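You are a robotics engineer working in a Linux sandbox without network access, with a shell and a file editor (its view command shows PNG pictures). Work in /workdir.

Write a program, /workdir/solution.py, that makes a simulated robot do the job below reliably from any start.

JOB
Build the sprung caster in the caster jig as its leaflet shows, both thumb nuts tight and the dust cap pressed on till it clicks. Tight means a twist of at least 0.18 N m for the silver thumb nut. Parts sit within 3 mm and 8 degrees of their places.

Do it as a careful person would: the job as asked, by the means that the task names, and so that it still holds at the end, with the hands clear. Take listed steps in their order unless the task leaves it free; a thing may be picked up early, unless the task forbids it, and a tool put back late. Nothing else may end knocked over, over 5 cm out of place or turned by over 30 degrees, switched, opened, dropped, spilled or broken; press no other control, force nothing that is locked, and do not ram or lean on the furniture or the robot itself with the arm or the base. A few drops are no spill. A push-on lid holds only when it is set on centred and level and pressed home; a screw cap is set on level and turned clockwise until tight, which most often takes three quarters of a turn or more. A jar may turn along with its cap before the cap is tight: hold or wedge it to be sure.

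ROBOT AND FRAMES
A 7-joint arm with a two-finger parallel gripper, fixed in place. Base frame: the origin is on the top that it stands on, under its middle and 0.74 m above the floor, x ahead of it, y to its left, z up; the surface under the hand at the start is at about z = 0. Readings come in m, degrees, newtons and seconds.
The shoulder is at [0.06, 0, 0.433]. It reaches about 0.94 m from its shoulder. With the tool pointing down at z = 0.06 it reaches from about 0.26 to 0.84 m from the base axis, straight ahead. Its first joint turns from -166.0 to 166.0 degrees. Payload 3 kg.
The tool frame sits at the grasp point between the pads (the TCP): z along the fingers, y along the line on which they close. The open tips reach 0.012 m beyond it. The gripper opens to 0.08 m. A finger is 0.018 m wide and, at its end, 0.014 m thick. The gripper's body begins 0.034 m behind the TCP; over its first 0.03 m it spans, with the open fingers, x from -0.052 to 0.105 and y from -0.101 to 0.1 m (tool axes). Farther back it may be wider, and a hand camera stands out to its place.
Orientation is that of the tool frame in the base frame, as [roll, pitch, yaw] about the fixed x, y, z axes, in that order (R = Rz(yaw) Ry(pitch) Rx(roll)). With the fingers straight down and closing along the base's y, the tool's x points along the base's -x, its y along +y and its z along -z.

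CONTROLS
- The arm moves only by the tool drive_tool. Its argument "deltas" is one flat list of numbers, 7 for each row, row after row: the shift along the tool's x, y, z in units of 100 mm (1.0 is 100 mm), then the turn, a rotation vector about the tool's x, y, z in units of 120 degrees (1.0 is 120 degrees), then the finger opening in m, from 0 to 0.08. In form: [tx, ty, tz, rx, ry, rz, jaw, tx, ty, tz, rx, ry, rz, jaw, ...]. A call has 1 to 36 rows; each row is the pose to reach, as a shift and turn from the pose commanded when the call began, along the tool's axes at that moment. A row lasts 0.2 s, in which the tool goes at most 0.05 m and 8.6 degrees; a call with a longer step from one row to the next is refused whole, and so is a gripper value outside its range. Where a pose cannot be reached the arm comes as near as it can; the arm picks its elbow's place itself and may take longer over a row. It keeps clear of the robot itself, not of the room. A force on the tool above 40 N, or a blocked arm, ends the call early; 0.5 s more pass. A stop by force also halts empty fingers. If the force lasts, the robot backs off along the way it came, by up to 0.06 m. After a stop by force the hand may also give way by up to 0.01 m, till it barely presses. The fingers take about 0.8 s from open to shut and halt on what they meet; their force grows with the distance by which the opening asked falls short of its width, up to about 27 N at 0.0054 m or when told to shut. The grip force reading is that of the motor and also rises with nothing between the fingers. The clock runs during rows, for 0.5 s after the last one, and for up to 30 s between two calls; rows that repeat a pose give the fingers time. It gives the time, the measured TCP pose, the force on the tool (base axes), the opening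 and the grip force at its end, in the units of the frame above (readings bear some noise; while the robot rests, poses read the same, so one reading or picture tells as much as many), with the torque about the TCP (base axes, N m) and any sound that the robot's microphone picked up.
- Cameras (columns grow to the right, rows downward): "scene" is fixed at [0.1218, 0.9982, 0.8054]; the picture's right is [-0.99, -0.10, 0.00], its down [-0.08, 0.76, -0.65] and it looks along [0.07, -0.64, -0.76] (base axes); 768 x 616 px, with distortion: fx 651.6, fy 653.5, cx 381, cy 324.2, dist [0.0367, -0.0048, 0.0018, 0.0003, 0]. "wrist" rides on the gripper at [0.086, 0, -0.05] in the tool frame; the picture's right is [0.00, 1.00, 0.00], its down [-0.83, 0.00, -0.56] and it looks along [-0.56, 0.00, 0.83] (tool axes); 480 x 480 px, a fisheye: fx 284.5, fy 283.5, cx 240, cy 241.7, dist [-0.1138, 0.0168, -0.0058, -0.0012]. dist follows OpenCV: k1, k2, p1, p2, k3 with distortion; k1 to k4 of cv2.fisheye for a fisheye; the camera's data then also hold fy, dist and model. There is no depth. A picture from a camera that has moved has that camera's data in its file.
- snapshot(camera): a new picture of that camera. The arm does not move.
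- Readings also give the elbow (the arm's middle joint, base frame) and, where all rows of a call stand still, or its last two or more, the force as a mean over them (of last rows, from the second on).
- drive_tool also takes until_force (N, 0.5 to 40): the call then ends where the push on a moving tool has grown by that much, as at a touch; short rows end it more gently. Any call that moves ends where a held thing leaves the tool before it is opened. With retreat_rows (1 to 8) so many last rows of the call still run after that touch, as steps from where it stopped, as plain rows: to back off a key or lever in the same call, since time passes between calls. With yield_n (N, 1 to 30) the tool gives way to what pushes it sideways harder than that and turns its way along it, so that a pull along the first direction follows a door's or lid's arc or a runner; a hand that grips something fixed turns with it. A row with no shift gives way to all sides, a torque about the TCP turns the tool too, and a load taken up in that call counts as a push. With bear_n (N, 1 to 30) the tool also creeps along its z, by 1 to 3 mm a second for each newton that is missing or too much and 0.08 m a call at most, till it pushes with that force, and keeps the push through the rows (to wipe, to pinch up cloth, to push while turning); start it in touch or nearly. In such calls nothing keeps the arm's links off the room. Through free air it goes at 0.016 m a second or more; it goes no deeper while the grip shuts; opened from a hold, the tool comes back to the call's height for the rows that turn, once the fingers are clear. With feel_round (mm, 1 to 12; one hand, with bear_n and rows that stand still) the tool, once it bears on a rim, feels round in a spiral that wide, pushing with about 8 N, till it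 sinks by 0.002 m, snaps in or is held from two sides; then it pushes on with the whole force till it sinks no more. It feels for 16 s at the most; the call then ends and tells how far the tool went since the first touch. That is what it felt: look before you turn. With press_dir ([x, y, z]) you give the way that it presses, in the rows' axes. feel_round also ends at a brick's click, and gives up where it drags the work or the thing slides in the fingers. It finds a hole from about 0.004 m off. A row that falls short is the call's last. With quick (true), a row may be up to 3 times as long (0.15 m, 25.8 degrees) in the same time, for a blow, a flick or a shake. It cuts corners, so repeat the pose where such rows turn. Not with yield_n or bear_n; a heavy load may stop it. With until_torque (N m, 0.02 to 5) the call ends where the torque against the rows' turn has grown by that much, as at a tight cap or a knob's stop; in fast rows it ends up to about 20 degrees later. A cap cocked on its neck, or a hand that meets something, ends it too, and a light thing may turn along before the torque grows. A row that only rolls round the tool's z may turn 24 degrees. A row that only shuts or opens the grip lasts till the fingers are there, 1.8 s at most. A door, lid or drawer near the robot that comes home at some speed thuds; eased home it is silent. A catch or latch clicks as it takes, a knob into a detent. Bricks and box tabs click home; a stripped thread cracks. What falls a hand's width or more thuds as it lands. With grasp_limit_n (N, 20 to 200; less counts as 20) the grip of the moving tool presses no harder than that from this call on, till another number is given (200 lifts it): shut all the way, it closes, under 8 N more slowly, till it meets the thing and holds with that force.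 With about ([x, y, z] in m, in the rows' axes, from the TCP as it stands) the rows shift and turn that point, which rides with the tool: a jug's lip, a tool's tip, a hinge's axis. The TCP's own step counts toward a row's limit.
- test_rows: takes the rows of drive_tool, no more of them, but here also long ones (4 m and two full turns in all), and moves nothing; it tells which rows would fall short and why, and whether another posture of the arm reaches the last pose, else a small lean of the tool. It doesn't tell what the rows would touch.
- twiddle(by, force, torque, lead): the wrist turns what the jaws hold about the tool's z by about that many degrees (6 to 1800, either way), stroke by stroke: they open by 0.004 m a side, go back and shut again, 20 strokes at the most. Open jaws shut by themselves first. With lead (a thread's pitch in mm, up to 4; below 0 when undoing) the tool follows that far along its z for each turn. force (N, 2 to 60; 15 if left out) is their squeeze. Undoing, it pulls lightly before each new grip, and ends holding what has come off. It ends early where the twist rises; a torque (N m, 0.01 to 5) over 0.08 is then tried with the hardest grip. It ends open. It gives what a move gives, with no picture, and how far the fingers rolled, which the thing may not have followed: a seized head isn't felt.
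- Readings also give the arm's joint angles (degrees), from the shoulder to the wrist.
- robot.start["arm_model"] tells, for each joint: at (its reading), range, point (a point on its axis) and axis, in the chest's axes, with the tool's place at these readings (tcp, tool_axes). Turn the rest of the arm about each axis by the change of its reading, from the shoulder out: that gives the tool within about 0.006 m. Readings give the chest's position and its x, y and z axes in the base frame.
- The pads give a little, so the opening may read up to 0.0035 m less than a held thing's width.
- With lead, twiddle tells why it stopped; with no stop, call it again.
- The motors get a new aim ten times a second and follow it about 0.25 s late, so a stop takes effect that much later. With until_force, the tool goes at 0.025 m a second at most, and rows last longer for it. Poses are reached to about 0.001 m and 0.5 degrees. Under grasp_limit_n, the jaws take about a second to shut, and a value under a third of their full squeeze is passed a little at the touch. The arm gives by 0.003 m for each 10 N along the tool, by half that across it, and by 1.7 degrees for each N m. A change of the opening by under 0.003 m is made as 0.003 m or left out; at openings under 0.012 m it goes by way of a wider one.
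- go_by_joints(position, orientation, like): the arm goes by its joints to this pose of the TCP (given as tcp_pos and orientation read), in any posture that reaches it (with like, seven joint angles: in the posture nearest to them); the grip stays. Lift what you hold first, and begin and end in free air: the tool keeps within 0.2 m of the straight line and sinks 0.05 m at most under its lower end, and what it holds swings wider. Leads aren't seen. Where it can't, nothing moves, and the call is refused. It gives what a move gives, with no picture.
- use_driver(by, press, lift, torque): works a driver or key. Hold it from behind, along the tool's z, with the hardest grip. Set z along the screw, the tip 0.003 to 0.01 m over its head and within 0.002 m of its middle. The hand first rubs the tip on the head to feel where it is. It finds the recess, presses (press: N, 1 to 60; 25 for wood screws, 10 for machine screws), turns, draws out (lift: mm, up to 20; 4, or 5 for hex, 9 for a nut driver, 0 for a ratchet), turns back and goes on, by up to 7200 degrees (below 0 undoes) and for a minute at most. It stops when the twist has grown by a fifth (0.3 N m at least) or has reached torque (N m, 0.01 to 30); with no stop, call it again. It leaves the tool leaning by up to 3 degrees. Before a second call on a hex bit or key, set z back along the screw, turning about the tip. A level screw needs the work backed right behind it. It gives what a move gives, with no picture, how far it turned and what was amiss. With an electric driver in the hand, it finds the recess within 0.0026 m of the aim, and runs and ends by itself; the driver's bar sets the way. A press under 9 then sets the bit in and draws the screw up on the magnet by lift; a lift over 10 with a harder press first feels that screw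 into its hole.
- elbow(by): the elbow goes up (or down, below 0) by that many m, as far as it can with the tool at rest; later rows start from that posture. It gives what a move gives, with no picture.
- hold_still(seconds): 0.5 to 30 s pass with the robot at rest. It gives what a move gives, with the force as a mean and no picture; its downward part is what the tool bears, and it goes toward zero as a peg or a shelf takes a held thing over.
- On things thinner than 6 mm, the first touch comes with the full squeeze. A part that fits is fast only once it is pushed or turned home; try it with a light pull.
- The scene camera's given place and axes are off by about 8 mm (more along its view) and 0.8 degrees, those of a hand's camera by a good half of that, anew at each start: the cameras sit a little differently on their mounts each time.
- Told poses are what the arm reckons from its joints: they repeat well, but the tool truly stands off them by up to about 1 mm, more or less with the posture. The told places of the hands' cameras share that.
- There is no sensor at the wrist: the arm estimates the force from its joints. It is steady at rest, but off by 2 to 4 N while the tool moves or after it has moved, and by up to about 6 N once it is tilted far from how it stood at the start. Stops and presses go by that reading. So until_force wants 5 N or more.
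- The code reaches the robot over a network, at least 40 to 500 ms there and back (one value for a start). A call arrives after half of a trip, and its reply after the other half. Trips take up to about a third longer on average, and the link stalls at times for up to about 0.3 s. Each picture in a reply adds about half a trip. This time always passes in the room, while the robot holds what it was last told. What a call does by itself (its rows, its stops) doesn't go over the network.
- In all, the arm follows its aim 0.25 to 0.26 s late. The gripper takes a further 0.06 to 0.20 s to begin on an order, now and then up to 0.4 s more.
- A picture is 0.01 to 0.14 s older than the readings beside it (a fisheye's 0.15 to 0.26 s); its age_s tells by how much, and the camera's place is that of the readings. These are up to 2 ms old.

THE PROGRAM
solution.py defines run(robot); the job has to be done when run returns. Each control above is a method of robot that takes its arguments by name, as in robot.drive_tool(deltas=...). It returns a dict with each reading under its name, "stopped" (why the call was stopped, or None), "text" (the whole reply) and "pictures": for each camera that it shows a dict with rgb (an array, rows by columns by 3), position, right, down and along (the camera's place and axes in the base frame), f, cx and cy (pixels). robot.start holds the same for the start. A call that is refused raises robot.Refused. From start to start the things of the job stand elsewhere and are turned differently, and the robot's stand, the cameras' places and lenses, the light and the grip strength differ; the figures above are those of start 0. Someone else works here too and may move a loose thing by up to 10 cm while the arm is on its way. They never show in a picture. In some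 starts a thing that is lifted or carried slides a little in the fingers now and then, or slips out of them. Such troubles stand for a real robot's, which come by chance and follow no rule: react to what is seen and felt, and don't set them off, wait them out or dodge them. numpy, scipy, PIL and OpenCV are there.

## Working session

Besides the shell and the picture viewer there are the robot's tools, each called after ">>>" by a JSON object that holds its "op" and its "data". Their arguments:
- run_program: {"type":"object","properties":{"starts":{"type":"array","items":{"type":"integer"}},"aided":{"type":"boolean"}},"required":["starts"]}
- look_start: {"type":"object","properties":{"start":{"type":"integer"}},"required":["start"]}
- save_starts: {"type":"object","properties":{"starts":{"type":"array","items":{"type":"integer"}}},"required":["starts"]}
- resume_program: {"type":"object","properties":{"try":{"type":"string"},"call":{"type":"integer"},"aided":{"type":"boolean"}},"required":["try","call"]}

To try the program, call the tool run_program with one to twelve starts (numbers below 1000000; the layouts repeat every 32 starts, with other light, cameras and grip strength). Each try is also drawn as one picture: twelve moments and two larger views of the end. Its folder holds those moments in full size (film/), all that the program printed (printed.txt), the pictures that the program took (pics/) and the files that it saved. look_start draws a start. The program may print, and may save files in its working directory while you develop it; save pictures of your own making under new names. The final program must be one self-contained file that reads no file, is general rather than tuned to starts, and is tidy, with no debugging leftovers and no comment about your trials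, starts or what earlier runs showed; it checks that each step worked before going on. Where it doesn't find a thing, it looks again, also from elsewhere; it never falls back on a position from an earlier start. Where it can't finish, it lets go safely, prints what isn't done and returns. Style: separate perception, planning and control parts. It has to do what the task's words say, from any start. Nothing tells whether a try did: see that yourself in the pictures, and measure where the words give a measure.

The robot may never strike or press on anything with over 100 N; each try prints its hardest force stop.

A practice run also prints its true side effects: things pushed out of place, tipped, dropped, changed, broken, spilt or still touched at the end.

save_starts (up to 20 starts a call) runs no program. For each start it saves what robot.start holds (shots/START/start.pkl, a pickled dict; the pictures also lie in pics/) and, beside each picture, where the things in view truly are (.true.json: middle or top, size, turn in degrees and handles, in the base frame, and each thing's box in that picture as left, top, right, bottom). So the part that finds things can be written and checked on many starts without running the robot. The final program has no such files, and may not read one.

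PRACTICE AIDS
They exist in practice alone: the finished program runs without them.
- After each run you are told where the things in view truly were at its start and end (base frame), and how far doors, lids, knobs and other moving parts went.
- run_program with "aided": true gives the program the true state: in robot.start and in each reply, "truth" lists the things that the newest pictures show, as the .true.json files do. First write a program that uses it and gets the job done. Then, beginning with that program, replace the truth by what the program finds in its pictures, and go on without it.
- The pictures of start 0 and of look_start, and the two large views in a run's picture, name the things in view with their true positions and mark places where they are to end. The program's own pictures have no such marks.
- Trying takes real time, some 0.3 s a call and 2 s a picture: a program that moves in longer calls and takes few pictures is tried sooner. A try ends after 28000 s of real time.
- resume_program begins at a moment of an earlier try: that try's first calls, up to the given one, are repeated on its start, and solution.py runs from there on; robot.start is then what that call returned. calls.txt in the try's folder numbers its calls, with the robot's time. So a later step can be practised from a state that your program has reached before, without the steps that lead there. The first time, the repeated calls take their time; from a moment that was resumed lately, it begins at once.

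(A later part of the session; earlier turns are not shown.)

```bash
cd /workdir/src; cat 65_grips*
```

```text
# =============================================================================
# Planning: how to take hold of a part and where to let go of it
# =============================================================================

# For round parts: the width, the height on the axis where the pads meet it, and how far that spot
# may lie beyond the TCP, the best first (mm).
ROUND_GRIPS = {
    "spacer": (14.2, 0, (8, 10)), "bearing": (21.2, 0, (8, 10, 11.5)), "tube": (12.5, 0, (7, 9, 10.5)),
    "wheel": (57.4, 0, (5, 7)), "bumper": (21.2, 8, (2, 6, 9)), "nut": (25.2, 3, (5, 7, 9)),
    "barrel": (31.4, 0, (3, 6)), "cap": (31.2, 3.5, (3, 6)),
}
# For the studded leg and the crown: the width, the spot between the pads, the headings of the lines they may close on, the depths, a cost.
OTHER_GRIPS = {
    "studded leg": [(72.2, (31.0, 9.0, 42), [16.2], (0, 8), 0), (34.5, (64.9, 5.0, 38), [102.5], (0, 5), 1)]
                   + [(7.7, (*stud, 45), range(0, 180, 15), (0,), 4) for stud in (AXLE, PIVOT)],
    "crown": [(30.0, (22, 0, 28), [90], (5, 0), 0)],
}
CROWN_LENGTHWISE = (57.8, (14, 0, 39), [0], (3, 8), 3)
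# On a thin plate the fingers go this much lower than planned, and may touch what it lies on.
SINK = {"plain leg": 1.3 * MM}
HOVER = 0.05


class Grip:
    """A way to hold a part: the tool's pose in the part's frame. Grips of one style differ only by a turn about a round part's axis."""

    def __init__(self, tool, width, cost, style, wide=None):
        self.tool, self.width, self.cost, self.style = tool, width * MM, cost, style
        self.wide = wide or min(self.width + 0.012, 0.08)
        self.loose = wide or min(self.width + 0.006, 0.08)


def pinches(width, spot, closing, depths, cost, name):
    """The grips that close on a spot along that heading, with the hand pitched in any way."""
    return [Grip(hand_pose(np.array(spot) * MM, closing - 90, pitch) @ shift(z=-depth * MM), width, cost + 0.3 * order,
                 (name, pitch, depth)) for pitch in range(-170, 181, 10) for order, depth in enumerate(depths)]


def listed_grips(entries):
    return [grip for width, spot, closings, depths, cost in entries for closing in closings for flip in (0, 180)
            for grip in pinches(width, spot, closing + flip, depths, cost, (spot, closing + flip))]


def by_corners(grips_, aside):
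    """The same grips with the hand that many mm to either side, so that the pads' corners reach down to the floor."""
    return [Grip(grip.tool @ shift(x=side * MM), grip.width / MM, grip.cost, (side, *grip.style))
            for side in (-aside, aside) for grip in grips_]


def plate_grips(spots, depths, cost=0, aside=0):
    """Grips across a leg's plate, so many mm from the axle. It tapers, and squirts out if it is met by the pads' very tips."""
    def bites(tool):
        leading_corner = apply(tool, (0.009 * np.sign(tool[0, 0]), 0, FINGER_TIP))
        return tool[0, 2] < 0.01 or (tool[0, 2] < 0.7 and (leading_corner[2] - 0.003) * np.sign(tool[2, 2]) > -0.0012)

    found = listed_grips([(37.15 + 0.344 * x - aside / 4, (x, 0.096 * x, 3), [95.5], depths, cost + abs(x - 33) / 6) for x in spots])
    return [grip for grip in (by_corners(found, aside) if aside else found) if bites(grip.tool)]


@lru_cache(None)
def proper_grips(kind):
    """The grips in which a part can be put into its seat."""
    if kind == "plain leg":
        return plate_grips((33, 24, 42), (6, 8, 10.6))
    if kind not in ROUND:
        return listed_grips(OTHER_GRIPS[kind])
    width, height, depths = ROUND_GRIPS[kind]
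    length = np.ptp(SHAPES[kind].points[:, 2]) / MM
    across = [grip for closing in range(0, 360, 15) for grip in pinches(width, (0, 0, height), closing, depths, 0, "across")]
    endways = [Grip(turn("x", side) @ grip.tool, length, grip.cost, ("endways", side, grip.style[2]))
               for side in (-90, 90) for grip in pinches(length, (0, 0, 0), 90, depths, 1, None)]
    return across + endways


@lru_cache(None)
def grips(kind):
    """Every grip on this kind of part, with those that serve only to fetch it or to turn it over."""
    makeshift = []
    if kind == "studded leg":
        makeshift = plate_grips((33,), (6, 8, 10.6), 3)
    if kind == "plain leg":
        makeshift = plate_grips((15, 51, 3, -3), (4, 6, 8, 10.6)) + plate_grips((33, 24, 42), (11.5,), 5, aside=8)
    if kind == "crown":
        makeshift = listed_grips([CROWN_LENGTHWISE])
    if kind == "nut":
        width, height, _ = ROUND_GRIPS[kind]
        makeshift = by_corners([grip for closing in range(0, 360, 15)
                                for grip in pinches(width, (0, 0, height), closing, (11,), 1, "across")], 6)
    return proper_grips(kind) + makeshift


def way_in(tools):
    """The upward direction along which the open fingers pass on both sides of a part."""
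    return unit(UP - tools[..., :3, 1] * tools[..., 2:3, 1])


def awkwardness(kinematics, tools, most_lean=65):
    """A cost for leaning and twisting the hand; infinite where it would lean too far."""
    lean, roll = angle_between(tools[:, :3, 2], -UP), np.abs(90 - angle_between(tools[:, :3, 1], UP))
    twist = kinematics.twist(tools)
    cost = lean / 15 + roll / 10 + np.abs(twist - 25) / 200 + np.maximum(np.abs(twist - 45) - 115, 0) / 15
    return np.where((lean < most_lean) & (roll < 32), cost, np.inf)


def rate_approach(kinematics, obstacles, tools, openings, costs, ways=None, length=HOVER, most_lean=65):
    """Add to the costs of these poses, which the hand comes to from that far along their ways; infinite where it can't."""
    costs = costs + awkwardness(kinematics, tools, most_lean)
    openings = np.broadcast_to(openings, len(tools))
    ways = length * (way_in(tools) if ways is None else np.broadcast_to(ways, (len(tools), 3)))
    trials = [(TIGHT, share, np.inf) for share in (0, 0.2, 0.45, 0.7, 1)] + [(FAIR, 0, 2.0), (ROOMY, 0, 0.6)]
    for margin, share, penalty in trials:
        left = np.isfinite(costs)
        room = obstacles.headroom(moved(tools[left], ways[left] * share), openings[left], margin)
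        costs[left] += np.where(room < -1e-4, penalty, 0)
    for share in (0, 1):
        left = np.isfinite(costs)
        costs[left] += obstacles.strain(kinematics, moved(tools[left], ways[left] * share)) / 2
    return costs


class RoughGrips:
    """Grips by the very edges of the pads, with the hand askew, which still do to fetch a round part out of a corner."""

    def __init__(self, kinematics, obstacles, thing, most_bias):
        self.kinematics, self.obstacles, self.thing, self.most_bias = kinematics, obstacles, thing, most_bias
        self.width = ROUND_GRIPS[thing.kind][0]
        corners = thing.shape.corners()
        widest = corners[np.hypot(corners[:, 0], corners[:, 1]) > (self.width / 2 - 1) * MM, 2]
        self.band = np.arange(widest.min(), widest.max(), 0.5 * MM)

    def _tools(self, trials):
        """A trial is the hand's facing, pitch and roll, the x and z of the part's middle in the tool's frame, and a bias."""
        tools = np.tile(pose(self.thing.middle), (len(trials), 1, 1))
        tools[:, :3, :3] = Rotation.from_euler("ZYX", trials[:, :3], degrees=True).as_matrix() @ hand_pose((0, 0, 0), 0)[:3, :3]
        return moved(tools, -tools[:, :3, 0] * trials[:, 3:4] - tools[:, :3, 2] * trials[:, 4:5])

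    def _purchase(self, tools, bias=0.0):
        """How long a line each pad has on the part's side, the shorter of the two, and how far askew they meet it.

        The lines may lie off the part's widest place by the bias, as a share of its radius: friction still holds it there.
        """
        axis, closing = self.thing.pose[:3, 2], tools[:, :3, 1]
        side = unit(closing - np.outer(closing @ axis, axis)) * self.width * MM / 2
        aside = np.cross(axis, side) * np.reshape(bias, (-1, 1))
        lines = apply(self.thing.pose, np.outer(self.band, UP)) + np.stack([aside + side, aside - side], 1)[:, :, None]
        x, _, z = np.einsum("nsbj,njk->knsb", lines - tools[:, None, None, :3, 3], tools[:, :3, :3])
        on_pad = (np.abs(x) < 0.007) & (-0.005 < z) & (z < 0.0115)
        return on_pad.sum(2).min(1) * 0.5 * MM, np.abs(90 - angle_between(closing, axis))

    def _opening(self, skew):
        return np.minimum(self.width * MM + 0.008 + 0.003 * np.round(skew / 15), 0.08)

    def _rate(self, trials):
        """The trials' costs, and by how much the hand would have to be higher."""
        tools = self._tools(trials)
        bias = trials[:, 5] * self.most_bias
        purchase, skew = self._purchase(tools, bias)
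        costs = awkwardness(self.kinematics, tools) / 2 + skew / 10 + 0.015 / np.clip(purchase, 1e-9, 0.008) + 10 * np.abs(bias)
        costs[(purchase < 0.003) | (skew > 30) | (np.abs(trials[:, 5]) > 1)] = np.inf
        lack = np.zeros(len(tools))
        for margin, height in ((CLOSE, 0), (CLOSE, 0.02), (CLOSE, HOVER), (TIGHT, 0), (FAIR, 0)):
            left = np.isfinite(costs) & (lack < 0.02)
            poses = moved(tools[left], way_in(tools[left]) * height)
            shortfall = np.maximum(-self.obstacles.headroom(poses, self._opening(skew[left]), margin), 0)
            if margin == CLOSE:
                lack[left] = np.maximum(lack[left], shortfall)
            else:
                costs[left] += shortfall > 0
        for height in (0, HOVER):
            left = np.isfinite(costs) & (lack < 0.02)
            costs[left] += self.obstacles.strain(self.kinematics, moved(tools[left], way_in(tools[left]) * height)) / 2
        return np.where(lack < 0.02, costs + 2 * lack / MM, np.inf), lack

    def search(self):
        """The best grips that a few rounds of random trials turn up."""
        random = np.random.default_rng(len(self.thing.failed_grips))
        low, high = np.array([[0, -60, -30, -0.016, 0, -1], [360, 60, 30, 0.016, 0.01 + self.thing.shape.radius, 1]])
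        trials = random.uniform(low, high, (50000, 6))
        for spread in (0.04, 0.03, 0.02, 0.01, 0.01):
            best = trials[cheapest(self._rate(trials)[0])[:60]]
            if len(best) == 0:
                return []
            trials = np.vstack([best, np.repeat(best, 30, 0) + random.normal(0, spread, (30 * len(best), 6)) * (high - low)])
        costs, lack = self._rate(trials)
        tools = self._tools(trials[cheapest(np.where(lack > 0, np.inf, costs))[::20]])
        return [Grip(inverse(self.thing.pose) @ tool, self.width, 0, "rough", opening)
                for tool, opening in zip(tools, self._opening(self._purchase(tools)[1]))]


class Plan:
    """A grip, the part's pose as that grip reckons it, and goals for the part, the best first.

    A goal is a pose and how far before it the hand must stop. The pose is in the frame of the
    part's seat or, if the plan only parks the part on the bench, in the base frame.
    """

    def __init__(self, where, grip, goals, parks=False):
        self.where, self.grip, self.goals, self.parks = where, grip, goals, parks


class GripPlanner:
    """Plans the moving of one part to its seat, by way of a free place on the bench if need be."""

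    def __init__(self, kinematics, bench, thing, seat):
        self.kinematics, self.bench, self.thing, self.seat = kinematics, bench, thing, seat
        self.others = Obstacles(bench, (thing,))

    @cached_property
    def picks(self):
        """The cost, the part's pose and the grip for every way to take the part, the best first."""
        options = [(where, grip) for where in alike_poses(self.thing.kind, self.thing.pose) for grip in grips(self.thing.kind)]
        tools = np.array([where @ grip.tool for where, grip in options])
        costs = np.array([grip.cost for _, grip in options])
        for failed in self.thing.failed_grips:
            costs += 3 * (np.abs(tools - failed)[:, :3, 1:3].max((1, 2)) < 0.4)
        costs = rate_approach(self.kinematics, Obstacles(self.bench), tools, [grip.wide for _, grip in options], costs)
        return [(costs[k], *options[k]) for k in cheapest(costs)]

    @property
    def difficulty(self):
        overhung = self.others.overhang(apply(self.thing.pose, self.thing.shape.points))
        return self.picks[0][0] + 3 * overhung if self.picks else np.inf

    def _seatings(self, styles):
        """For each of these styles of grip, the cost, the grip and the shortfall of every way to seat the part, the best first."""
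        home, way = self.bench.home(self.seat)
        options = [grip for grip in proper_grips(self.thing.kind) if grip.style in styles and (home @ grip.tool)[2, 2] < -0.6
                   and (self.thing.kind != "nut" or grip.style[:2] == ("across", 0))]
        if not options:
            return {}
        tools, loose = home @ np.array([grip.tool for grip in options]), [grip.loose for grip in options]
        rooms = [self.others.headroom(tools, opening, TIGHT) for opening in (loose, [grip.width + 0.002 for grip in options])]
        short = -np.min(rooms, 0, initial=0)
        costs = np.where(short <= self.seat.drop + 1e-4, short / 0.02, np.inf)
        short[short < 0.001] = 0
        tools = moved(tools, np.outer(short, UP))
        costs = rate_approach(self.kinematics, self.others, tools, loose, costs, way, self.seat.lead + 0.012)
        seatings = {}
        for k in cheapest(costs):
            seatings.setdefault(options[k].style, []).append((costs[k], options[k], short[k]))
        return seatings

    @property
    def seat_is_blocked(self):
        return not self._seatings({grip.style for grip in proper_grips(self.thing.kind)})

    def direct(self):
        """Plans that bring the part straight to its seat, the best first."""
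        seatings = self._seatings({grip.style for _, _, grip in self.picks})
        picks = [pick for pick in self.picks if pick[2].style in seatings]
        for _, where, grip in sorted(picks, key=lambda pick: pick[0] + seatings[pick[2].style][0][0]):
            yield Plan(where, grip, [(alike.tool @ inverse(grip.tool), short) for _, alike, short in seatings[grip.style]])

    @cached_property
    def _free_places(self):
        """Places on the bare bench, well within reach, the roomiest first."""
        spacing = 0.005
        grid = np.stack(np.meshgrid(np.arange(-0.44, 0.56, spacing), np.arange(BENCH_FRONT, 0.3, spacing), [0]), -1)[:, :, 0]
        places = apply(self.bench.jig, grid) * [1, 1, 0]
        heights = np.pad(self.others.relief(BARE).under(places)[1:-1, 1:-1], 1, constant_values=0.01)
        heights[distance(places, self.bench.jig[:3, 3]) < 0.07] = 0.1
        for origin in self.bench.hauled_from.values():
            heights[distance(places, origin[:3, 3]) < 0.15] = 0.02
        gap, gap_to_tall = (ndimage.distance_transform_edt(heights <= limit) * spacing for limit in (0, 0.035))
        merit = np.minimum(gap, 0.07) + np.minimum(gap_to_tall, 0.13) - 0.1 * distance(places, self.bench.jig[:3, 3])
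        radius = distance(places[..., :2], self.kinematics.shoulder[:2])
        merit[(radius < 0.33) | (radius > 0.64) | (gap < self.thing.shape.radius + 0.015)] = -np.inf
        chosen = []
        while len(chosen) < 10 and np.isfinite(merit.max()):
            chosen.append(places.reshape(-1, 3)[merit.argmax()])
            merit[distance(places, chosen[-1]) < 0.04] = -np.inf
        return chosen

    def _parkings(self, grip, held):
        """Goals that stand the part on the bench tilted as it is in the pose "held", the best first."""
        held = turn("z", -heading(-(held @ grip.tool)[:3, 0])) @ held
        outline = apply(held, self.thing.shape.points)
        held = moved(held, [*-outline.mean(0)[:2], -outline[:, 2].min()])
        short = max(TIGHT[1] - apply(held @ grip.tool, hand_points(round(grip.wide, 3)))[:, 2].min(), 0)
        if short > 0.003 or not self._free_places:
            return []
        facings = np.arange(-90, 181, 30)
        targets = np.array([pose(place) @ turn("z", self.kinematics.bearing(place) + facing) @ held
                            for place in self._free_places for facing in facings])
        costs = np.repeat(np.arange(len(self._free_places)) * 0.3, len(facings))
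        tools = moved(targets @ grip.tool, short * UP)
        costs = rate_approach(self.kinematics, self.others, tools, grip.wide, costs, UP, most_lean=85)
        return [(targets[k], short) for k in cheapest(costs)]

    def _tilts(self, grip):
        """Poses of the held part for setting it down, each with a cost for how it would topple and come to lie."""
        wanted, options = self.bench.home(self.seat)[0][2, :3], []
        for pitch in range(-60, 81, 10):
            held = hand_pose((0, 0, 0), 0, pitch) @ inverse(grip.tool)
            rest = settled(self.thing.kind, held[2, :3])
            amiss, fall = (tilt_between(self.thing.kind, rest, other) for other in (wanted, held[2, :3]))
            options.append((amiss / 10 + fall / 8 + abs(pitch) / 60 + 3 * (abs(pitch - 5) > 60), held))
        return sorted(options, key=lambda option: option[0])

    def by_parking(self):
        """Plans that set the part down again, within easy reach and as near to the right way up as can be."""
        best_of_style = {grip.style: (cost, where, grip) for cost, where, grip in reversed(self.picks)}
        options = [(cost + more, where, grip, held) for cost, where, grip in best_of_style.values()
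                   for more, held in self._tilts(grip)]
        for _, where, grip, held in sorted(options, key=lambda option: option[0]):
            goals = self._parkings(grip, held)
            if goals:
                yield Plan(where, grip, goals, parks=True)

    def by_rough_grip(self):
        """Plans that take the part as best they can and set it down in the open, tilted as it now is."""
        where = self.thing.pose
        for most_bias in (0, 0.5) if self.thing.kind in ROUND else ():
            for grip in RoughGrips(self.kinematics, self.others, self.thing, most_bias).search():
                goals = self._parkings(grip, where)
                if goals:
                    yield Plan(where, grip, goals, parks=True)

    def tamping_tools(self):
        """Upright poses of the tool with the fingertips on the seated ring, the best first."""
        top = apply(self.bench.home(self.seat)[0], UP * self.seat.top)
        tools = np.array([hand_pose(top + UP * FINGER_TIP, facing) for facing in range(0, 360, 15)])
        return tools[cheapest(rate_approach(self.kinematics, self.others, moved(tools, 0.003 * UP), 0.02, 0.0))]

    def resting_places(self, grip):
        """Goals for setting down the part that is held so."""
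        return next(filter(None, (self._parkings(grip, held) for _, held in self._tilts(grip))), [])
```

```bash
cd /workdir/src; cat 40_bench* 44_tracking* 45_seats*
```

```text
# =============================================================================
# What is known about the bench
# =============================================================================

class Thing:
    """A thing on the bench. It is "steady" when it is known to rest squarely, on the floor or in its holder."""

    def __init__(self, kind, where, steady=True, holder=None):
        self.kind, self.pose, self.steady, self.holder = kind, where, steady, holder
        self.shape = SHAPES[kind]
        self.seat = None
        self.failed_grips = []

    @property
    def middle(self):
        return apply(self.pose, self.shape.middle)


class Bench:
    """The jig, the furniture round it and the things found so far."""

    def __init__(self, jig):
        self.jig = jig
        self.things = []
        self.colour = None
        self.empty_holders = set()
        self.last_seen = {}
        self.hauled_from = {}
        self.doubted = []

    def loose(self, kind):
        return [t for t in self.things if t.kind == kind and t.seat is None]

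    def fitted(self):
        return [t for t in self.things if t.seat is not None]

    def open_seats(self):
        return [seat for seat in SEATS if all(t.seat is not seat for t in self.things)]

    def missing(self, kind):
        """How many parts of this kind are still needed but not known to lie anywhere."""
        return sum(seat.kind == kind for seat in self.open_seats()) - len(self.loose(kind))

    def lose(self, thing, point):
        """Strike a part off the record, to be looked for round that point."""
        self.things.remove(thing)
        self.empty_holders.add(thing.holder)
        self.last_seen[thing.kind] = point

    def is_doubted(self, thing):
        return any(distance(thing.middle, point) < 0.015 for point in self.doubted)

    def doubt(self, thing):
        """Have another part looked for, in case this troublesome one is something else."""
        if thing.holder is None and not self.is_doubted(thing):
            self.doubted.append(thing.middle)
            self.lose(thing, thing.middle)

    def move_board(self, board, motion):
        for thing in self.riders(board) + [board]:
            thing.pose = motion @ thing.pose

    def pose_of(self, name):
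        """The pose of the jig or of the part in the named seat; while that seat is empty, the pose that it will have."""
        if name == "jig":
            return self.jig
        seat = next(seat for seat in SEATS if seat.name == name)
        return next((t.pose for t in self.things if t.seat is seat), self.home(seat)[0])

    def home(self, seat):
        """The pose of a part in this seat, and the direction from which it comes in."""
        host = self.pose_of(seat.host)
        return host @ seat.place, host[:3, :3] @ seat.way

    def boards(self):
        return [t for t in self.things if t.kind in KIT]

    def riders(self, board):
        """The parts that lie on this board."""
        size = board.shape.points.max(0)[:2]
        parts = [t for t in self.things if t.seat is None and t.kind not in (*KIT, "leaflet")]
        return [t for t in parts if (np.abs(apply(inverse(board.pose), t.middle)[:2]) < size).all()]

    def board_under(self, thing):
        return next((board for board in self.boards() if thing in self.riders(board)), None)

    def parts_near(self, point, reach):
        """The parts within reach of the point that lie about outside the boards' holders, the nearest first."""
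        parts = [t for t in self.things if t.seat is None and t.holder is None and t.kind not in (*KIT, "leaflet")]
        return sorted((t for t in parts if distance(t.middle, point) < reach), key=lambda t: distance(t.middle, point))

    def foreseen(self, seat):
        """The bench as it will be when it is this seat's turn."""
        future = Bench(self.jig)
        used_up = {s.kind for s in SEATS} - {s.kind for s in SEATS[SEATS.index(seat):]}
        future.things = [t for t in self.things if t.seat is not None or t.kind not in used_up]
        for earlier in SEATS[len(self.fitted()):SEATS.index(seat)]:
            part = Thing(earlier.kind, future.home(earlier)[0])
            part.seat = earlier
            future.things.append(part)
        return future

    def leaflet_poses(self):
        """Where the leaflet stands or, while it hasn't been seen, the foremost places where it might."""
        guesses = [self.jig @ shift(x, 0.3) @ turn("z", a) for x in (-0.03, 0.12) for a in (-12, 12)]
        return [t.pose for t in self.loose("leaflet")] or guesses

    def floor(self, places):
        """The height of the bench, a board or the jig under these places."""
        places = np.asarray(places, float)
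        height = np.zeros(places.shape[:-1])
        for shape, where in [(b.shape, b.pose) for b in self.boards()] + [(SHAPES["jig"], self.jig)]:
            size = shape.bodies[0][1].max(0)
            local = (places[..., :2] - where[:2, 3]) @ where[:2, :2]
            height = np.where((np.abs(local) <= size[:2]).all(-1), size[2], height)
        return height

    def within(self, area, points):
        x, y, _ = np.moveaxis(apply(inverse(self.jig), points), -1, 0)
        return (area[0] < x) & (x < area[1]) & (area[2] < y) & (y < area[3])

    def spots(self, area, spacing=0.025):
        """Points on the floor all over an area of the jig's frame (x0, x1, y0, y1), but for those under furniture."""
        x0, x1, y0, y1 = area
        grid = np.stack(np.meshgrid(np.arange(x0, x1, spacing), np.arange(max(y0, BENCH_FRONT), y1, spacing), [0]), -1)
        points = apply(self.jig, grid.reshape(-1, 3))
        points[:, 2] = self.floor(points) + 0.005
        for shape, where in self.blockers():
            local = apply(inverse(where), points)
            points = points[~shape.hides(local, 100 * UP, -0.005)]
        return points

    def area_round(self, point, half_size):
        x, y, _ = apply(inverse(self.jig), point)
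        return x - half_size, x + half_size, y - half_size, y + half_size

    def focus(self, view, point):
        """The view, for use on what lies at this point: from now on the things round that count as blockers."""
        near = [(t.shape, t.pose) for t in self.things if t.kind != "leaflet"] + [(SHAPES["jig"], self.jig)]
        near = [(shape, where) for shape, where in near if distance(apply(where, shape.middle), point) < shape.radius + 0.1]
        view.blockers += [(shape, where) for shape, where in near if not shape.contains(apply(inverse(where), point))]
        return view

    def scenery(self):
        """The shape and pose of all that is known, and whether parts may lie on top of it."""
        things = [(t.shape, t.pose, t.kind in KIT) for t in self.things]
        return things + [(SHAPES["jig"], self.jig, True), (FIXTURE_SHAPE, self.jig, False), (STAND_SHAPE, np.eye(4), False)]

    def solids(self, without=()):
        """The shape and pose of all that may be touched, and by how much it may be larger than it is thought to be."""
        solids = [(t.shape, t.pose, 0.0) for t in self.things if t.kind != "leaflet" and t not in without]
        solids += [(SHAPES["leaflet"], where, 0.01) for where in self.leaflet_poses()]
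        return solids + [(SHAPES["jig"], self.jig, 0.0), (FIXTURE_SHAPE, self.jig, 0.002), (WALL_SHAPE, self.jig, 0.004),
                         (STAND_SHAPE, np.eye(4), 0.004)]

    def blockers(self):
        """Large things that may stand in the way of a look."""
        leaflets = [(t.shape, t.pose) for t in self.loose("leaflet")]
        return [(FIXTURE_SHAPE, self.jig), (STAND_SHAPE, np.eye(4))] + leaflets


FIXTURE_SHAPE, WALL_SHAPE, STAND_SHAPE = block_shape(FIXTURES), block_shape(WALLS), block_shape(STAND)


class Relief:
    """A map of how high things stand on the bench, each widened by "side" and raised by "up"; what hangs above the ceiling is left out."""

    CORNER, CELLS = np.array([-750, -800, 0]) * MM, np.array([1400, 1350])

    def __init__(self, jig, solids, side=0.0, up=0.0, ceiling=np.inf):
        self.from_base = pose(-self.CORNER) @ inverse(jig)
        self.height = np.full(self.CELLS, up, np.float32)
        for shape, where, doubt in solids:
            for window, lowest, top in self._stamps(shape, (self.from_base @ where).tobytes(), side + doubt, up + doubt):
                if lowest < ceiling:
                    np.maximum(self.height[window], top, out=self.height[window])

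    @staticmethod
    @lru_cache(200)
    def _stamps(shape, packed_pose, side, up):
        """For each of the shape's bodies: the cells under it, how low it reaches and its height over those cells."""
        stamps = []
        for planes, corners in Shape().add(shape, np.frombuffer(packed_pose).reshape(4, 4)).bodies:
            limits = np.array([corners[:, :2].min(0) - side, corners[:, :2].max(0) + side + MM]) / MM
            window = tuple(slice(*ends) for ends in np.clip(limits.astype(int), 0, Relief.CELLS).T)
            x, y = ((ticks + 0.5) * MM for ticks in np.ogrid[window])
            top, bottom = np.full((x.size, y.size), np.inf), -np.inf
            for a, b, c, offset in planes:
                level = offset + np.hypot(side * np.hypot(a, b), up * c) - a * x - b * y
                if c > -1e-4:
                    top = np.minimum(top, level / max(c, 1e-4))
                else:
                    bottom = np.maximum(bottom, level / c)
            stamps.append((window, corners[:, 2].min(), np.where(top >= bottom, top, 0).astype(np.float32)))
        return stamps

    def _height_at(self, x, y):
        column, row = (np.clip((v / MM).astype(np.int32), 0, count - 1) for v, count in zip((x, y), self.CELLS))
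        return self.height.take(column * self.CELLS[1] + row)

    def under(self, points):
        """The height under each point."""
        x, y, _ = np.moveaxis(apply(self.from_base, points), -1, 0)
        return self._height_at(x, y)

    def headroom(self, poses, points):
        """For each pose of a body that is given by points, how far it could sink before it touched something."""
        maps = (self.from_base @ np.reshape(poses, (-1, 4, 4)))[:, :3].astype(np.float32)
        points = np.vstack([points.T, np.ones(len(points))]).astype(np.float32)
        room = np.empty(len(maps))
        for first in range(0, len(maps), 50):
            x, y, z = np.moveaxis(maps[first:first + 50] @ points, 1, 0)
            room[first:first + 50] = (z - self._height_at(x, y)).min(1)
        return room


# =============================================================================
# Perception: following parts whose pose is roughly known
# =============================================================================

def support_for(shape, view, where):
    """How well one picture bears out the shape in just this pose."""
    return fit(shape, [view], where, (0.5,) * 6, (2,), slack=0.2)[1]


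def track(thing, views, reach=0):
    """Refine a loose part's pose, which may be that many pixels out. Tells whether the newest picture allows it to be there."""
    shape, view = thing.shape, views[-1]
    if edges_in_view(shape, view, inverse(view.pose) @ thing.pose)[3].sum() < 12:
        return not reach
    spread = (5, 5, 0.7, 0.5, 0.5, 4) if thing.steady else (4, 4, 2, 3, 3, 4)
    guesses = [(thing.pose, (3, 2, 2)), (best_shift(shape, view, thing.pose, reach or 6)[1], (5, 4, 3, 2, 2))]
    found, overall = zip(*(fit(shape, views, guess, spread, reaches, slack=0.3) for guess, reaches in guesses))
    newest = [support_for(shape, view, where) for where in found]
    if max(newest) < (0.4 if reach else 0.3):
        return False
    thing.pose = found[int(newest[1] + overall[1] > newest[0] + overall[0] + 0.05)]
    return True


def track_together(things, view, spread, reach):
    """Renew the poses of things that move as one and may be that many pixels out. Tells whether the picture bears them out."""
    whole, base = Shape(), things[0].pose
    for thing in things:
        whole.add(thing.shape, inverse(base) @ thing.pose)
    near = fit(whole, [view], base, spread, (4, 3, 2, 2), slack=0.3)
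    far = fit(whole, [view], best_shift(whole, view, base, reach)[1], spread, (6, 4, 3, 2, 2), slack=0.3)
    where, support = far if far[1] > near[1] + 0.03 else near
    for thing in things if support > 0.4 else ():
        thing.pose = where @ inverse(base) @ thing.pose
    return support > 0.4


def track_board(bench, view, board):
    return track_together([board] + bench.riders(board), view, (5, 5, 0, 0, 0, 3), 16)


def track_assembly(bench, view, seat):
    """Renew the pose of what carries this seat, and tell whether it shows. The leg has play in the jig, and the crown on its stud."""
    parts = sorted(bench.fitted(), key=lambda thing: SEATS.index(thing.seat))
    shows = not parts or track_together(parts, view, (2, 2, 0.1, 0.1, 0.1, 2), 8)
    if seat.host == "crown":
        on_crown = [thing for thing in parts if "crown" in (thing.kind, thing.seat.host)]
        view.blockers += [(thing.shape, thing.pose) for thing in parts if thing not in on_crown]
        track_together(on_crown, view, (0.5, 0.5, 0.1, 0.1, 0.1, 2), 2)
    return shows


def track_in_hand(shape, view, in_hand, spread):
    """A held part's pose in the tool's frame, and the support for it."""
    where, support = fit(shape, [view], view.tool @ in_hand, spread, (5, 4, 3, 2, 2), view.tool, 0.3)
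    return inverse(view.tool) @ where, support


def slid_in_hand(shape, view, in_hand):
    """The likeliest pose in the tool's frame of a part that may have slid or tipped between the pads, and the support for it."""
    guesses = [shift(x, 0, z) @ turn("y", tip) @ in_hand
               for x in (0, -0.003, 0.003) for z in (0, 0.003, 0.006, 0.01) for tip in (0, -8, 8)]
    guesses.sort(key=lambda guess: -best_shift(shape, view, view.tool @ guess, 2)[0])
    return max((track_in_hand(shape, view, guess, (1.5, 0.3, 2, 0.3, 5, 0.3)) for guess in guesses[:5]), key=lambda f: f[1])


def gap_in_seat(bench, views, seat):
    """How far a part stands out of this seat, its pose, and the support for that."""
    home, way = bench.home(seat)
    axes, found = frame((0, 0, 0), way), []
    for gap in np.arange(0, seat.lead + 0.003, 0.003):
        where, support = fit(SHAPES[seat.kind], views, pose(way * gap) @ home, (0.4, 0.4, 1.5, 0.3, 0.3, 2), (3, 2, 2), axes, 0.2)
        found.append((support + 0.1 * (gap == 0), where, support))
    _, where, support = max(found, key=lambda f: f[0])
    return float((where - home)[:3, 3] @ way), where, support


# =============================================================================
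# The leaflet: which part goes where, in which order
# =============================================================================

class Seat:
    """A part's place on the thing that takes it.

    The part comes in against the direction "way" (in the host's axes), first meets its stud "lead" mm
    before it is home, and may be let go up to "drop" mm short, to slide down by itself. A push of
    "force" newtons brings it to "bottom" mm from home, while the host may give by "play" mm.
    A ring that may stick is pressed down afterwards, till the fingertips are "top" mm above its place.
    """

    def __init__(self, name, kind, host, place, lead, drop=0.0, way=UP, bottom=0.0, play=2.0, force=8.0, top=0.0):
        self.name, self.kind, self.host, self.way = name, kind, host, np.array(way, float)
        self.place = pose(np.array(place) * MM) @ (np.eye(4) if self.way[2] else ALONG_X)
        self.lead, self.drop, self.bottom, self.play, self.top = np.array([lead, drop, bottom, play, top]) * MM
        self.force = force


SEATS = [
    Seat("studded leg", "studded leg", "jig", (-31.1, -1.4, JIG_TOP), 9),
    Seat("lower spacer", "spacer", "studded leg", (*AXLE, 10), 57, 40),
    Seat("lower bearing", "bearing", "studded leg", (*AXLE, 17.5), 49, 35),
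    Seat("crush tube", "tube", "studded leg", (*AXLE, 26), 42, 25),
    Seat("wheel", "wheel", "studded leg", (*AXLE, 26), 52),
    Seat("upper bearing", "bearing", "studded leg", (*AXLE, 34.5), 32, 10, top=6.5),
    Seat("upper spacer", "spacer", "studded leg", (*AXLE, 42), 25, 12, top=4),
    Seat("crown", "crown", "studded leg", (*PIVOT, 6), 57),
    Seat("bumper", "bumper", "studded leg", (*PIN, 25.5), 46.5, 15),
    Seat("plain leg", "plain leg", "studded leg", (*AXLE, 46), 17),
    Seat("axle nut", "nut", "studded leg", (*AXLE, 60), 11, bottom=7),
    Seat("pivot nut", "nut", "studded leg", (*PIVOT, 60), 11, bottom=7),
    Seat("barrel", "barrel", "crown", (61, 0, STEM_HEIGHT), 46, way=(1, 0, 0), play=10, force=14),
    Seat("dust cap", "cap", "crown", (88, 0, STEM_HEIGHT), 10, way=(1, 0, 0), bottom=3, play=3),
]
```

```bash
cd /workdir/src; cat 50_kin* 55_clear* 60_routes* 70_arm*
```

```text
# =============================================================================
# Planning: the arm's kinematics
# =============================================================================

class Kinematics:
    """The arm's chain, from the model that the robot gives at the start. It works on many poses at once."""

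    def __init__(self, start):
        model = start["arm_model"]
        chest = pose(start["chest position"], np.array(start["chest axes"], float).T)
        self.at = np.radians(model["at"])
        low, high = np.array(model["range"], float).T
        spare = np.array([5, 5, 5, 2, 5, 3, 10])
        self.low, self.high = np.radians(low + spare), np.radians(high - spare)
        self.low[3] = np.radians(38)
        self.points = apply(chest, model["point"])
        self.axes = unit(np.array(model["axis"]) @ chest[:3, :3].T)
        self.screws = np.zeros((7, 4, 4))
        self.screws[:, :3, :3] = np.cross(np.eye(3), self.axes[:, None])
        self.screws[:, :3, 3] = np.cross(self.points, self.axes)
        self.tool = measured_pose(start)
        self.shoulder = self.points[1]

    def chain(self, joints):
        """For rows of joint angles: the tool's poses, and each joint's point and axis."""
        link, points, axes = np.tile(np.eye(4), (len(joints), 1, 1)), [], []
        for angle, point, axis, screw in zip((joints - self.at).T[..., None, None], self.points, self.axes, self.screws):
            points.append(link[:, :3, :3] @ point + link[:, :3, 3])
            axes.append(link[:, :3, :3] @ axis)
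            link = link @ (np.eye(4) + np.sin(angle) * screw + (1 - np.cos(angle)) * (screw @ screw))
        return link @ self.tool, np.stack(points, 1), np.stack(axes, 1)

    def _step(self, joints, targets, tidy):
        """One step toward the targets. Returns the new joint angles and how far off the old ones were."""
        tools, points, axes = self.chain(joints)
        turning = Rotation.from_matrix(targets[:, :3, :3] @ tools[:, :3, :3].transpose(0, 2, 1)).as_rotvec()
        error = np.hstack([targets[:, :3, 3] - tools[:, :3, 3], 0.3 * turning])
        miss = np.linalg.norm(error, axis=1)
        error = (error * 0.12 / np.maximum(miss, 0.12)[:, None])[..., None]
        effects = np.concatenate([np.cross(axes, tools[:, None, :3, 3] - points), 0.3 * axes], 2)
        wish, free = -tidy * joints * [0, 0, 0.15, 0, 0.05, 0, 0], np.ones_like(joints)
        for _ in range(2):
            rows = effects * free[..., None]
            jacobian = rows.transpose(0, 2, 1)
            weights = np.linalg.solve(jacobian @ rows + 2e-4 * np.eye(6), error - jacobian @ wish[..., None])
            change = wish * free + (rows @ weights)[..., 0]
            free[((joints <= self.low) & (change < 0)) | ((joints >= self.high) & (change > 0))] = 0
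        return np.clip(joints + change, self.low, self.high), miss

    def solve(self, targets):
        """Joint angles for each target in the plain elbow-up posture, with room to spare; NaN where there are none."""
        targets = np.reshape(targets, (-1, 4, 4))
        joints = np.tile(np.radians([0, 30, 0, 125, 0, 25, 0]), (len(targets), 1))
        joints[:, 0], joints[:, 6] = np.radians(self.bearing(targets[:, :3, 3])), -np.radians(self.twist(targets))
        unsolved = np.arange(len(targets))
        for step in range(25):
            if len(unsolved):
                joints[unsolved], miss = self._step(joints[unsolved], targets[unsolved], step < 6)
                unsolved = unsolved[(miss > 0.001) | (step < 6)]
        joints[unsolved] = np.nan
        return joints

    def bearing(self, positions):
        return heading(np.asarray(positions) - self.shoulder)

    def twist(self, tools):
        """How far the hand is turned about its own z from facing away from the shoulder."""
        x, z = tools[..., :3, 0], tools[..., :3, 2]
        level_x = x + x[..., 2:] * (z - UP) / np.maximum(1 - z[..., 2:], 1e-6)
        return (heading(-level_x) - self.bearing(tools[..., :3, 3]) + 125) % 360 - 125


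def measured_pose(reading):
    return pose(reading["tcp_pos"], Rotation.from_euler("xyz", reading["orientation"], degrees=True).as_matrix())


def hand_pose(position, facing, pitch=0.0):
    """Fingers down, the camera looking along the heading; a pitch above 0 lifts the camera's side."""
    return pose(position) @ turn("z", facing) @ turn("y", pitch) @ pose(axes=np.diag([-1.0, 1.0, -1.0]))


# =============================================================================
# Planning: keeping clear of things
# =============================================================================

# Margins are the gaps to be kept beside things and above them.
BARE, CLOSE, TIGHT = (0.0, 0.0), (0.0005, 0.0005), (0.002, 0.0015)
FAIR, ROOMY, BRISK, WIDE = (0.004, 0.0015), (0.007, 0.0015), (0.009, 0.005), (0.012, 0.015)
HAND_POINTS = np.vstack([block_surface(block, 7 if block[5] > -100 else 20) for block in HAND_BODY]
                        + [apply(CAMERA_HOUSING[1], block_surface(CAMERA_HOUSING[0], 7))])
ARM_BALL = 0.075 * unit([(x, y, z) for x in range(-2, 3) for y in range(-2, 3) for z in (-2, -1, 0)])


@lru_cache(64)
def hand_points(opening):
    """Points all over the hand, in the tool's frame."""
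    return np.vstack([HAND_POINTS] + [block_surface(block, 4) for block in finger_blocks(opening)])


class Obstacles:
    """Everything that the arm must keep off. Since all of it is a relief, the hand's way straight up is always free."""

    def __init__(self, bench, without=(), only=None):
        self.bench = bench
        self.solids = bench.solids(without) if only is None else [(t.shape, t.pose, 0.0) for t in only]
        self._reliefs = {}

    def relief(self, margin):
        if margin not in self._reliefs:
            self._reliefs[margin] = Relief(self.bench.jig, self.solids, *margin)
        return self._reliefs[margin]

    def headroom(self, tools, opening, margin, load=None):
        """How far the hand, and a load given as points in its frame, could sink from each pose and still keep the margin."""
        tools = np.reshape(tools, (-1, 4, 4))
        openings, room = np.broadcast_to(opening, len(tools)), np.zeros(len(tools))
        for opening in np.unique(openings):
            points = hand_points(round(opening, 3))
            points = points if load is None else np.vstack([points, load])
            room[openings == opening] = self.relief(margin).headroom(tools[openings == opening], points)
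        return room

    def overhang(self, points):
        """Tell whether anything hangs over a part with these points; the points may also come for several of its poses."""
        lower = Relief(self.bench.jig, self.solids, *ROOMY, ceiling=points[..., 2].max())
        return (self.relief(ROOMY).under(points) > lower.under(points)).any(-1)

    def way_out(self, tool, opening, load):
        """The nearest pose of the tool, just clear of the floor, from which its load can rise without catching on anything."""
        steps = np.vstack([[0, 0]] + [circle(radius, count=16) for radius in (0.01, 0.02, 0.03, 0.045)])
        tools = moved(np.tile(tool, (len(steps), 1, 1)), np.column_stack([steps, np.full(len(steps), 0.005)]))
        points = load @ tool[:3, :3].T + tools[:, None, :3, 3]
        ground = Relief(self.bench.jig, self.solids, *CLOSE, ceiling=points[..., 2].max())
        overhung = self.overhang(points)
        free = ~overhung & (ground.under(points) < points[..., 2]).all(1) & (self.headroom(tools, opening, TIGHT) > 0)
        return tools[free.argmax()] if overhung[0] and free.any() else None

    def forearm_is_clear(self, kinematics, joints, margin, shifts=0.0):
        """For rows of joint angles, whether the forearm and the strut on its left keep clear, if shifted so."""
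        _, points, axes = kinematics.chain(joints)
        spine = points[:, 5:6] + np.array([[0], [0.15], [0.3]]) * (points[:, 3:4] - points[:, 5:6]) + shifts
        skin = np.concatenate([spine, spine + 0.05 * axes[:, 5:6]], 1)[:, :, None] + ARM_BALL
        over_stand = np.linalg.norm(skin[..., :2], axis=-1) < 0.18
        return ((skin[..., 2] > self.relief(margin).under(skin)) | over_stand).all((1, 2))

    def strain(self, kinematics, tools):
        """A cost for the arm's posture at each pose: infinite if it is out of reach or the forearm would touch something."""
        joints = kinematics.solve(tools)
        cost = (joints[:, 2] / np.radians(50)) ** 2 + (joints[:, 4] / np.radians(60)) ** 2
        return np.where(self.forearm_is_clear(kinematics, np.nan_to_num(joints), WIDE) & np.isfinite(cost), cost, np.inf)


# =============================================================================
# Planning: routes and places to look from
# =============================================================================

ROW_TIME, ROW_TURN = 0.2, 8.0
CAMERA_PLACE, CAMERA_TILT = np.array([0.086, 0.0, -0.05]), 34.2


def line(start, end, speed):
    """The rows of a straight move."""
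    turning = np.linalg.norm(rotation_vector(inverse(start) @ end)) / ROW_TURN
    count = int(np.ceil(max(distance(start[:3, 3], end[:3, 3]) / (speed * ROW_TIME), turning, 1) - 1e-6))
    return [between(start, end, (k + 1) / count) for k in range(count)]


def looking_at(point, facing, pitch, slant, range_):
    """The tool's pose from which the camera sees the point that far off, slant degrees from straight down."""
    hand = hand_pose((0, 0, 0), facing, pitch)
    sight = apply(turn("z", facing) @ turn("y", -slant), -UP)
    return pose(np.asarray(point) - range_ * sight - apply(hand, CAMERA_PLACE)) @ hand


def in_sight(bench, tool, points, farthest):
    """Which of the points the hand's camera would show well: from above, not too far off and with nothing in front."""
    camera = tool @ pose(CAMERA_PLACE) @ turn("y", -CAMERA_TILT)
    sight = apply(inverse(camera), points)
    length = np.linalg.norm(sight, axis=1)
    seen = (sight[:, 2] > 0.72 * length) & (sight[:, 0] > -0.22 * length) & (length < farthest)
    seen &= camera[2, 3] - points[:, 2] > 0.75 * length
    for shape, where in bench.blockers():
        seen[seen] = ~shape.hides(apply(inverse(where), points[seen]), apply(inverse(where), camera[:3, 3]))
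    return seen


def roof_corners(heights):
    """Where the lowest profile that bends only downward, and is nowhere under these heights, has its corners."""
    corners = [0]
    while corners[-1] < len(heights) - 1:
        ahead = heights[corners[-1] + 1:] - heights[corners[-1]]
        slopes = ahead / np.arange(1, len(ahead) + 1)
        corners.append(corners[-1] + 1 + np.flatnonzero(slopes > slopes.max() - 1e-9)[-1])
    return corners


@lru_cache(None)
def ways_to_look(range_, slant):
    """Tool poses that look at the origin, and a cost for how far each is from the wished view along x."""
    options = [(looking_at((0, 0, 0), swing, pitch, slant + flatter, range_ + farther),
                abs(swing) / 60 + abs(pitch) / 25 + flatter / 15 + farther / 0.04)
               for swing in range(-180, 180, 30) for pitch in (0, -15, 15, -30) for flatter in (0, 15, 30)
               for farther in (0, 0.04, 0.09) if -18 < CAMERA_TILT - pitch - slant - flatter < 34]
    return np.array([tool for tool, _ in options]), np.array([cost for _, cost in options])


def cheapest(costs):
    """The indices of the finite costs, the lowest first."""
    order = np.argsort(costs, kind="stable")
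    return order[np.isfinite(costs[order])]


class Router:
    """Finds ways for the hand that the arm can follow and that touch nothing."""

    SPEED = 0.2

    def __init__(self, kinematics):
        self.kinematics = kinematics

    def _polar(self, tool):
        """Radius, bearing, height, twist and lean: in these terms a straight line swings round the shoulder."""
        kin = self.kinematics
        bearing, twist = kin.bearing(tool[:3, 3]), kin.twist(tool)
        lean = rotation_vector(inverse(hand_pose((0, 0, 0), bearing + twist)) @ pose(axes=tool[:3, :3]))
        return np.array([distance(tool[:2, 3], kin.shoulder[:2]), bearing, tool[2, 3], twist, *lean])

    def _cartesian(self, polar):
        radius, bearing, height, twist = polar[:, :4].T
        tools = np.tile(hand_pose(self.kinematics.shoulder * [1, 1, 0], 0), (len(polar), 1, 1))
        facing = Rotation.from_rotvec(np.outer(bearing + twist, UP), degrees=True).as_matrix()
        tools[:, :3, :3] = facing @ tools[:, :3, :3] @ Rotation.from_rotvec(polar[:, 4:], degrees=True).as_matrix()
        return moved(tools, np.column_stack([radius * np.cos(np.radians(bearing)), radius * np.sin(np.radians(bearing)), height]))

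    def _steps(self, a, b, length, degrees):
        """Even steps from a to b in polar terms, none of which shifts or turns the hand by more than that."""
        tools = self._cartesian(np.linspace(a, b, 11))
        shifts = distance(tools[1:, :3, 3], tools[:-1, :3, 3])
        turns = Rotation.from_matrix(tools[1:, :3, :3] @ tools[:-1, :3, :3].transpose(0, 2, 1)).magnitude()
        count = int(np.ceil(10 * max(shifts.max() / length, np.degrees(turns.max()) / degrees) - 1e-6))
        return np.linspace(a, b, count + 1)[1:]

    def _over_things(self, obstacles, stops, opening, load, squeeze):
        """The corners of a way through the stops that is raised as far as it must be.

        With squeeze, it may pass things closely near its ends, which lets it leave the foot of a wall.
        """
        legs = [stops[:1]] + [self._steps(a, b, 0.01, 4) for a, b in zip(stops, stops[1:])]
        way = np.vstack(legs)
        room = obstacles.headroom(self._cartesian(way), opening, WIDE, load)
        if squeeze:
            ends = np.r_[:min(4, len(way)), -min(4, len(way)):0]
            room[ends] = obstacles.headroom(self._cartesian(way[ends]), opening, TIGHT, load) - WIDE[1]
        heights = way[:, 2] + np.ceil(np.maximum(-room, 0) / 0.01) * 0.01
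        corners = roof_corners(heights)
        way[:, 2] = np.interp(np.arange(len(way)), corners, heights[corners])
        return way[np.union1d(corners, np.cumsum([len(leg) for leg in legs]) - 1)]

    def _ways(self, obstacles, a, b, opening, load):
        """The corners of the direct way and of those through the middle of the arm's range, the lowest and plainest first."""
        detours = [[], *([[np.clip(p[0], near, far), p[1], max(p[2], low), p[3], *p[4:] * leaning] for p in (a, b)]
                         for near, far, low, leaning in ((0.33, 0.70, 0, 1), (0.36, 0.62, 0.15, 0)))]
        options = []
        for squeeze in (False, True):
            for rank, vias in enumerate(detours):
                corners = self._over_things(obstacles, np.array([a, *vias, b]), opening, load, squeeze)
                options.append((rank + 2 * squeeze + corners[:, 2].max() / 0.05, corners))
        return [corners for _, corners in sorted(options, key=lambda option: option[0])]

    def _escape(self, obstacles, start, opening, load):
        """Stops that wind out of a tight corner and up toward the middle of the arm's range, found by random trials."""
        random, ways = np.random.default_rng(0), start[None, None]
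        for _ in range(10):
            ways_so_far = ways[np.arange(80) % len(ways)]
            steps = random.uniform(-1, 1, (80, 7)) * [0.025, 6, 0.025, 8, 6, 6, 0]
            stops = ways_so_far[:, -1] + steps
            costs = np.abs(stops[:, 0] - 0.45) + np.abs(stops[:, 2] - 0.3) + np.linalg.norm(stops[:, 4:], axis=1) / 1000
            for share, margin in ((0.5, TIGHT), (0, ROOMY)):
                costs[obstacles.headroom(self._cartesian(stops - share * steps), opening, margin, load) < 0] = np.inf
            best = cheapest(costs + obstacles.strain(self.kinematics, self._cartesian(stops)) / 100)[:5]
            if len(best):
                ways = np.concatenate([ways_so_far, stops[:, None]], 1)[best]
        return ways[0]

    def routes(self, obstacles, start, goal, opening, load=None):
        """Clear ways from start to goal as rows, the most direct first."""
        a, b, found = self._polar(start), self._polar(goal), False
        for cornered in (False, True):
            lead_in = self._escape(obstacles, a, opening, load) if cornered else [a]
            for corners in self._ways(obstacles, lead_in[-1], b, opening, load):
                stops = [*lead_in, *corners, b]
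                rows = np.vstack([self._steps(p, q, self.SPEED * ROW_TIME, ROW_TURN) for p, q in zip(stops, stops[1:])] + [b])
                path = self._cartesian(rows)
                if np.isfinite(obstacles.strain(self.kinematics, path[1:] if len(path) > 1 else path)).all():
                    found = True
                    yield list(path)
            if found:
                return

    def rate_views(self, obstacles, tools, costs, opening):
        """The costs of looking from these poses, with the arm's strain added; infinite where the hand has no room."""
        costs = np.where(obstacles.headroom(tools, opening, WIDE) > 0.005, costs, np.inf)
        free = np.isfinite(costs)
        costs[free] += obstacles.strain(self.kinematics, tools[free])
        return costs

    def viewpoints(self, obstacles, point, facing, range_, slant, opening):
        """Tool poses that give a clear sight of the point, those nearest to the wished view first."""
        tools, costs = ways_to_look(range_, slant)
        tools = pose(point) @ turn("z", facing) @ tools
        surround = point + np.vstack([np.column_stack([circle(0.015, count=6), np.zeros(6)]), [0, 0, 0]])
        sight = (tools[:, :3, :3] @ CAMERA_PLACE + tools[:, :3, 3])[:, None, None] - surround[:, None]
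        rays = surround[:, None] + np.linspace(0.15, 0.9, 16)[:, None] * sight
        hidden = (rays[..., 2] < obstacles.relief(BARE).under(rays)).any(2).mean(1)
        return tools[cheapest(self.rate_views(obstacles, tools, costs + 6 * hidden, opening))]

    def lookouts(self, obstacles, start, points, range_, opening):
        """Tool poses from which many of the points show, the most rewarding first, each with those that it shows."""
        kin = self.kinematics
        aims = points[np.unique(np.round(points[:, :2] / (0.25 * range_)), axis=0, return_index=True)[1]]
        stances = ((0, 10, 10), (0, -10, 30), (70, 10, 10), (-70, 10, 10), (110, 0, 25), (-100, 0, 25))
        tools = np.array([looking_at(aim, kin.bearing(aim) + twist, pitch, slant, range_)
                          for aim in aims for twist, pitch, slant in stances])
        effort = 4 + 4 * distance(start[:3, 3], tools[:, :3, 3]) + np.abs(kin.twist(tools) - kin.twist(start)) / 100
        effort = self.rate_views(obstacles, tools, effort, opening)
        options = [(in_sight(obstacles.bench, tools[k], points, 1.3 * range_), k) for k in cheapest(effort)]
        return [(tools[k], seen) for seen, k in sorted(options, key=lambda option: -option[0].sum() / effort[option[1]])]


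# =============================================================================
# Control: moving the arm and the gripper
# =============================================================================

class Setback(Exception):
    """A step didn't work, but may be tried again."""


class Slip(Setback):
    """The part has left the fingers."""


class Impasse(Exception):
    """To go on would do harm."""


class Arm:
    """The robot's controls in terms of poses in the base frame."""

    MAX_ROWS = 36

    def __init__(self, robot):
        self.robot = robot
        self.kinematics = Kinematics(robot.start)
        self.clicked = False
        self._note(robot.start)
        self.aim = self.tool
        self.jaw = float(np.clip(self.width, 0, 0.08))

    def _note(self, reading):
        self.reading = reading
        self.tool = measured_pose(reading)
        self.width = reading["gripper_width"]
        self.force = np.array(reading["wrist_force"])
        self.twisting = float(self.tool[:3, 2] @ reading["moment"])
        self.joints = np.radians(reading["joint angles"])
        self.clicked |= any(sound in str(reading.get("heard")) for sound in ("snap", "click"))
        return reading

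    def act(self, control, **arguments):
        """Call a control that moves the arm by itself."""
        reading = self._note(getattr(self.robot, control)(**arguments))
        self.aim = self.tool
        return reading

    def picture(self, camera):
        return self.robot.snapshot(camera=camera)["pictures"][camera]

    def _deltas(self, path):
        deltas, turned = [], np.zeros(3)
        for step in (inverse(self.aim) @ p for p in path):
            short_way = rotation_vector(step)
            turned = min((short_way, short_way - 360 * unit(short_way)), key=lambda way: distance(way, turned))
            deltas += [*(step[:3, 3] * 10), *(turned / 120), self.jaw]
        return [float(value) for value in deltas]

    def drive(self, path, **options):
        """Go through these poses, one a row. Returns why the arm stopped early, or None."""
        for first in range(0, len(path), self.MAX_ROWS):
            rows = path[first:first + self.MAX_ROWS]
            reading = self._note(self.robot.drive_tool(deltas=self._deltas(rows), **options))
            gap = inverse(rows[-1]) @ self.tool
            astray = np.linalg.norm(gap[:3, 3]) > 0.012 or np.linalg.norm(rotation_vector(gap)) > 4
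            if reading["stopped"] or astray or "bear_n" in options:
                self.aim = self.tool
                return reading["stopped"] or ("fell short" if astray and "bear_n" not in options else None)
            self.aim = rows[-1]
        return None

    def can_drive(self, path):
        """Ask the robot whether it would get through these poses."""
        picked = np.unique(np.linspace(0, len(path) - 1, min(len(path), 30)).round().astype(int))
        try:
            reply = self.robot.test_rows(deltas=self._deltas([path[k] for k in picked]))
        except self.robot.Refused:
            return True
        return "would fall short" not in reply["text"]

    def change_posture(self, joints):
        """Take up these joint angles, which leave the tool where it is."""
        try:
            self.act("go_by_joints", position=list(self.reading["tcp_pos"]), orientation=list(self.reading["orientation"]),
                     like=np.degrees(joints).tolist())
        except self.robot.Refused:
            self.act("elbow", by=0.3)

    def move(self, target, speed=0.15, rest=0, **options):
        return self.drive(line(self.aim, target, speed) + [target] * rest, **options)

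    def grip(self, opening, **options):
        """Set the fingers' opening and wait for them."""
        self.jaw = float(np.clip(opening, 0, 0.08))
        self.drive([self.aim] * 3, **options)
        return self.width
```

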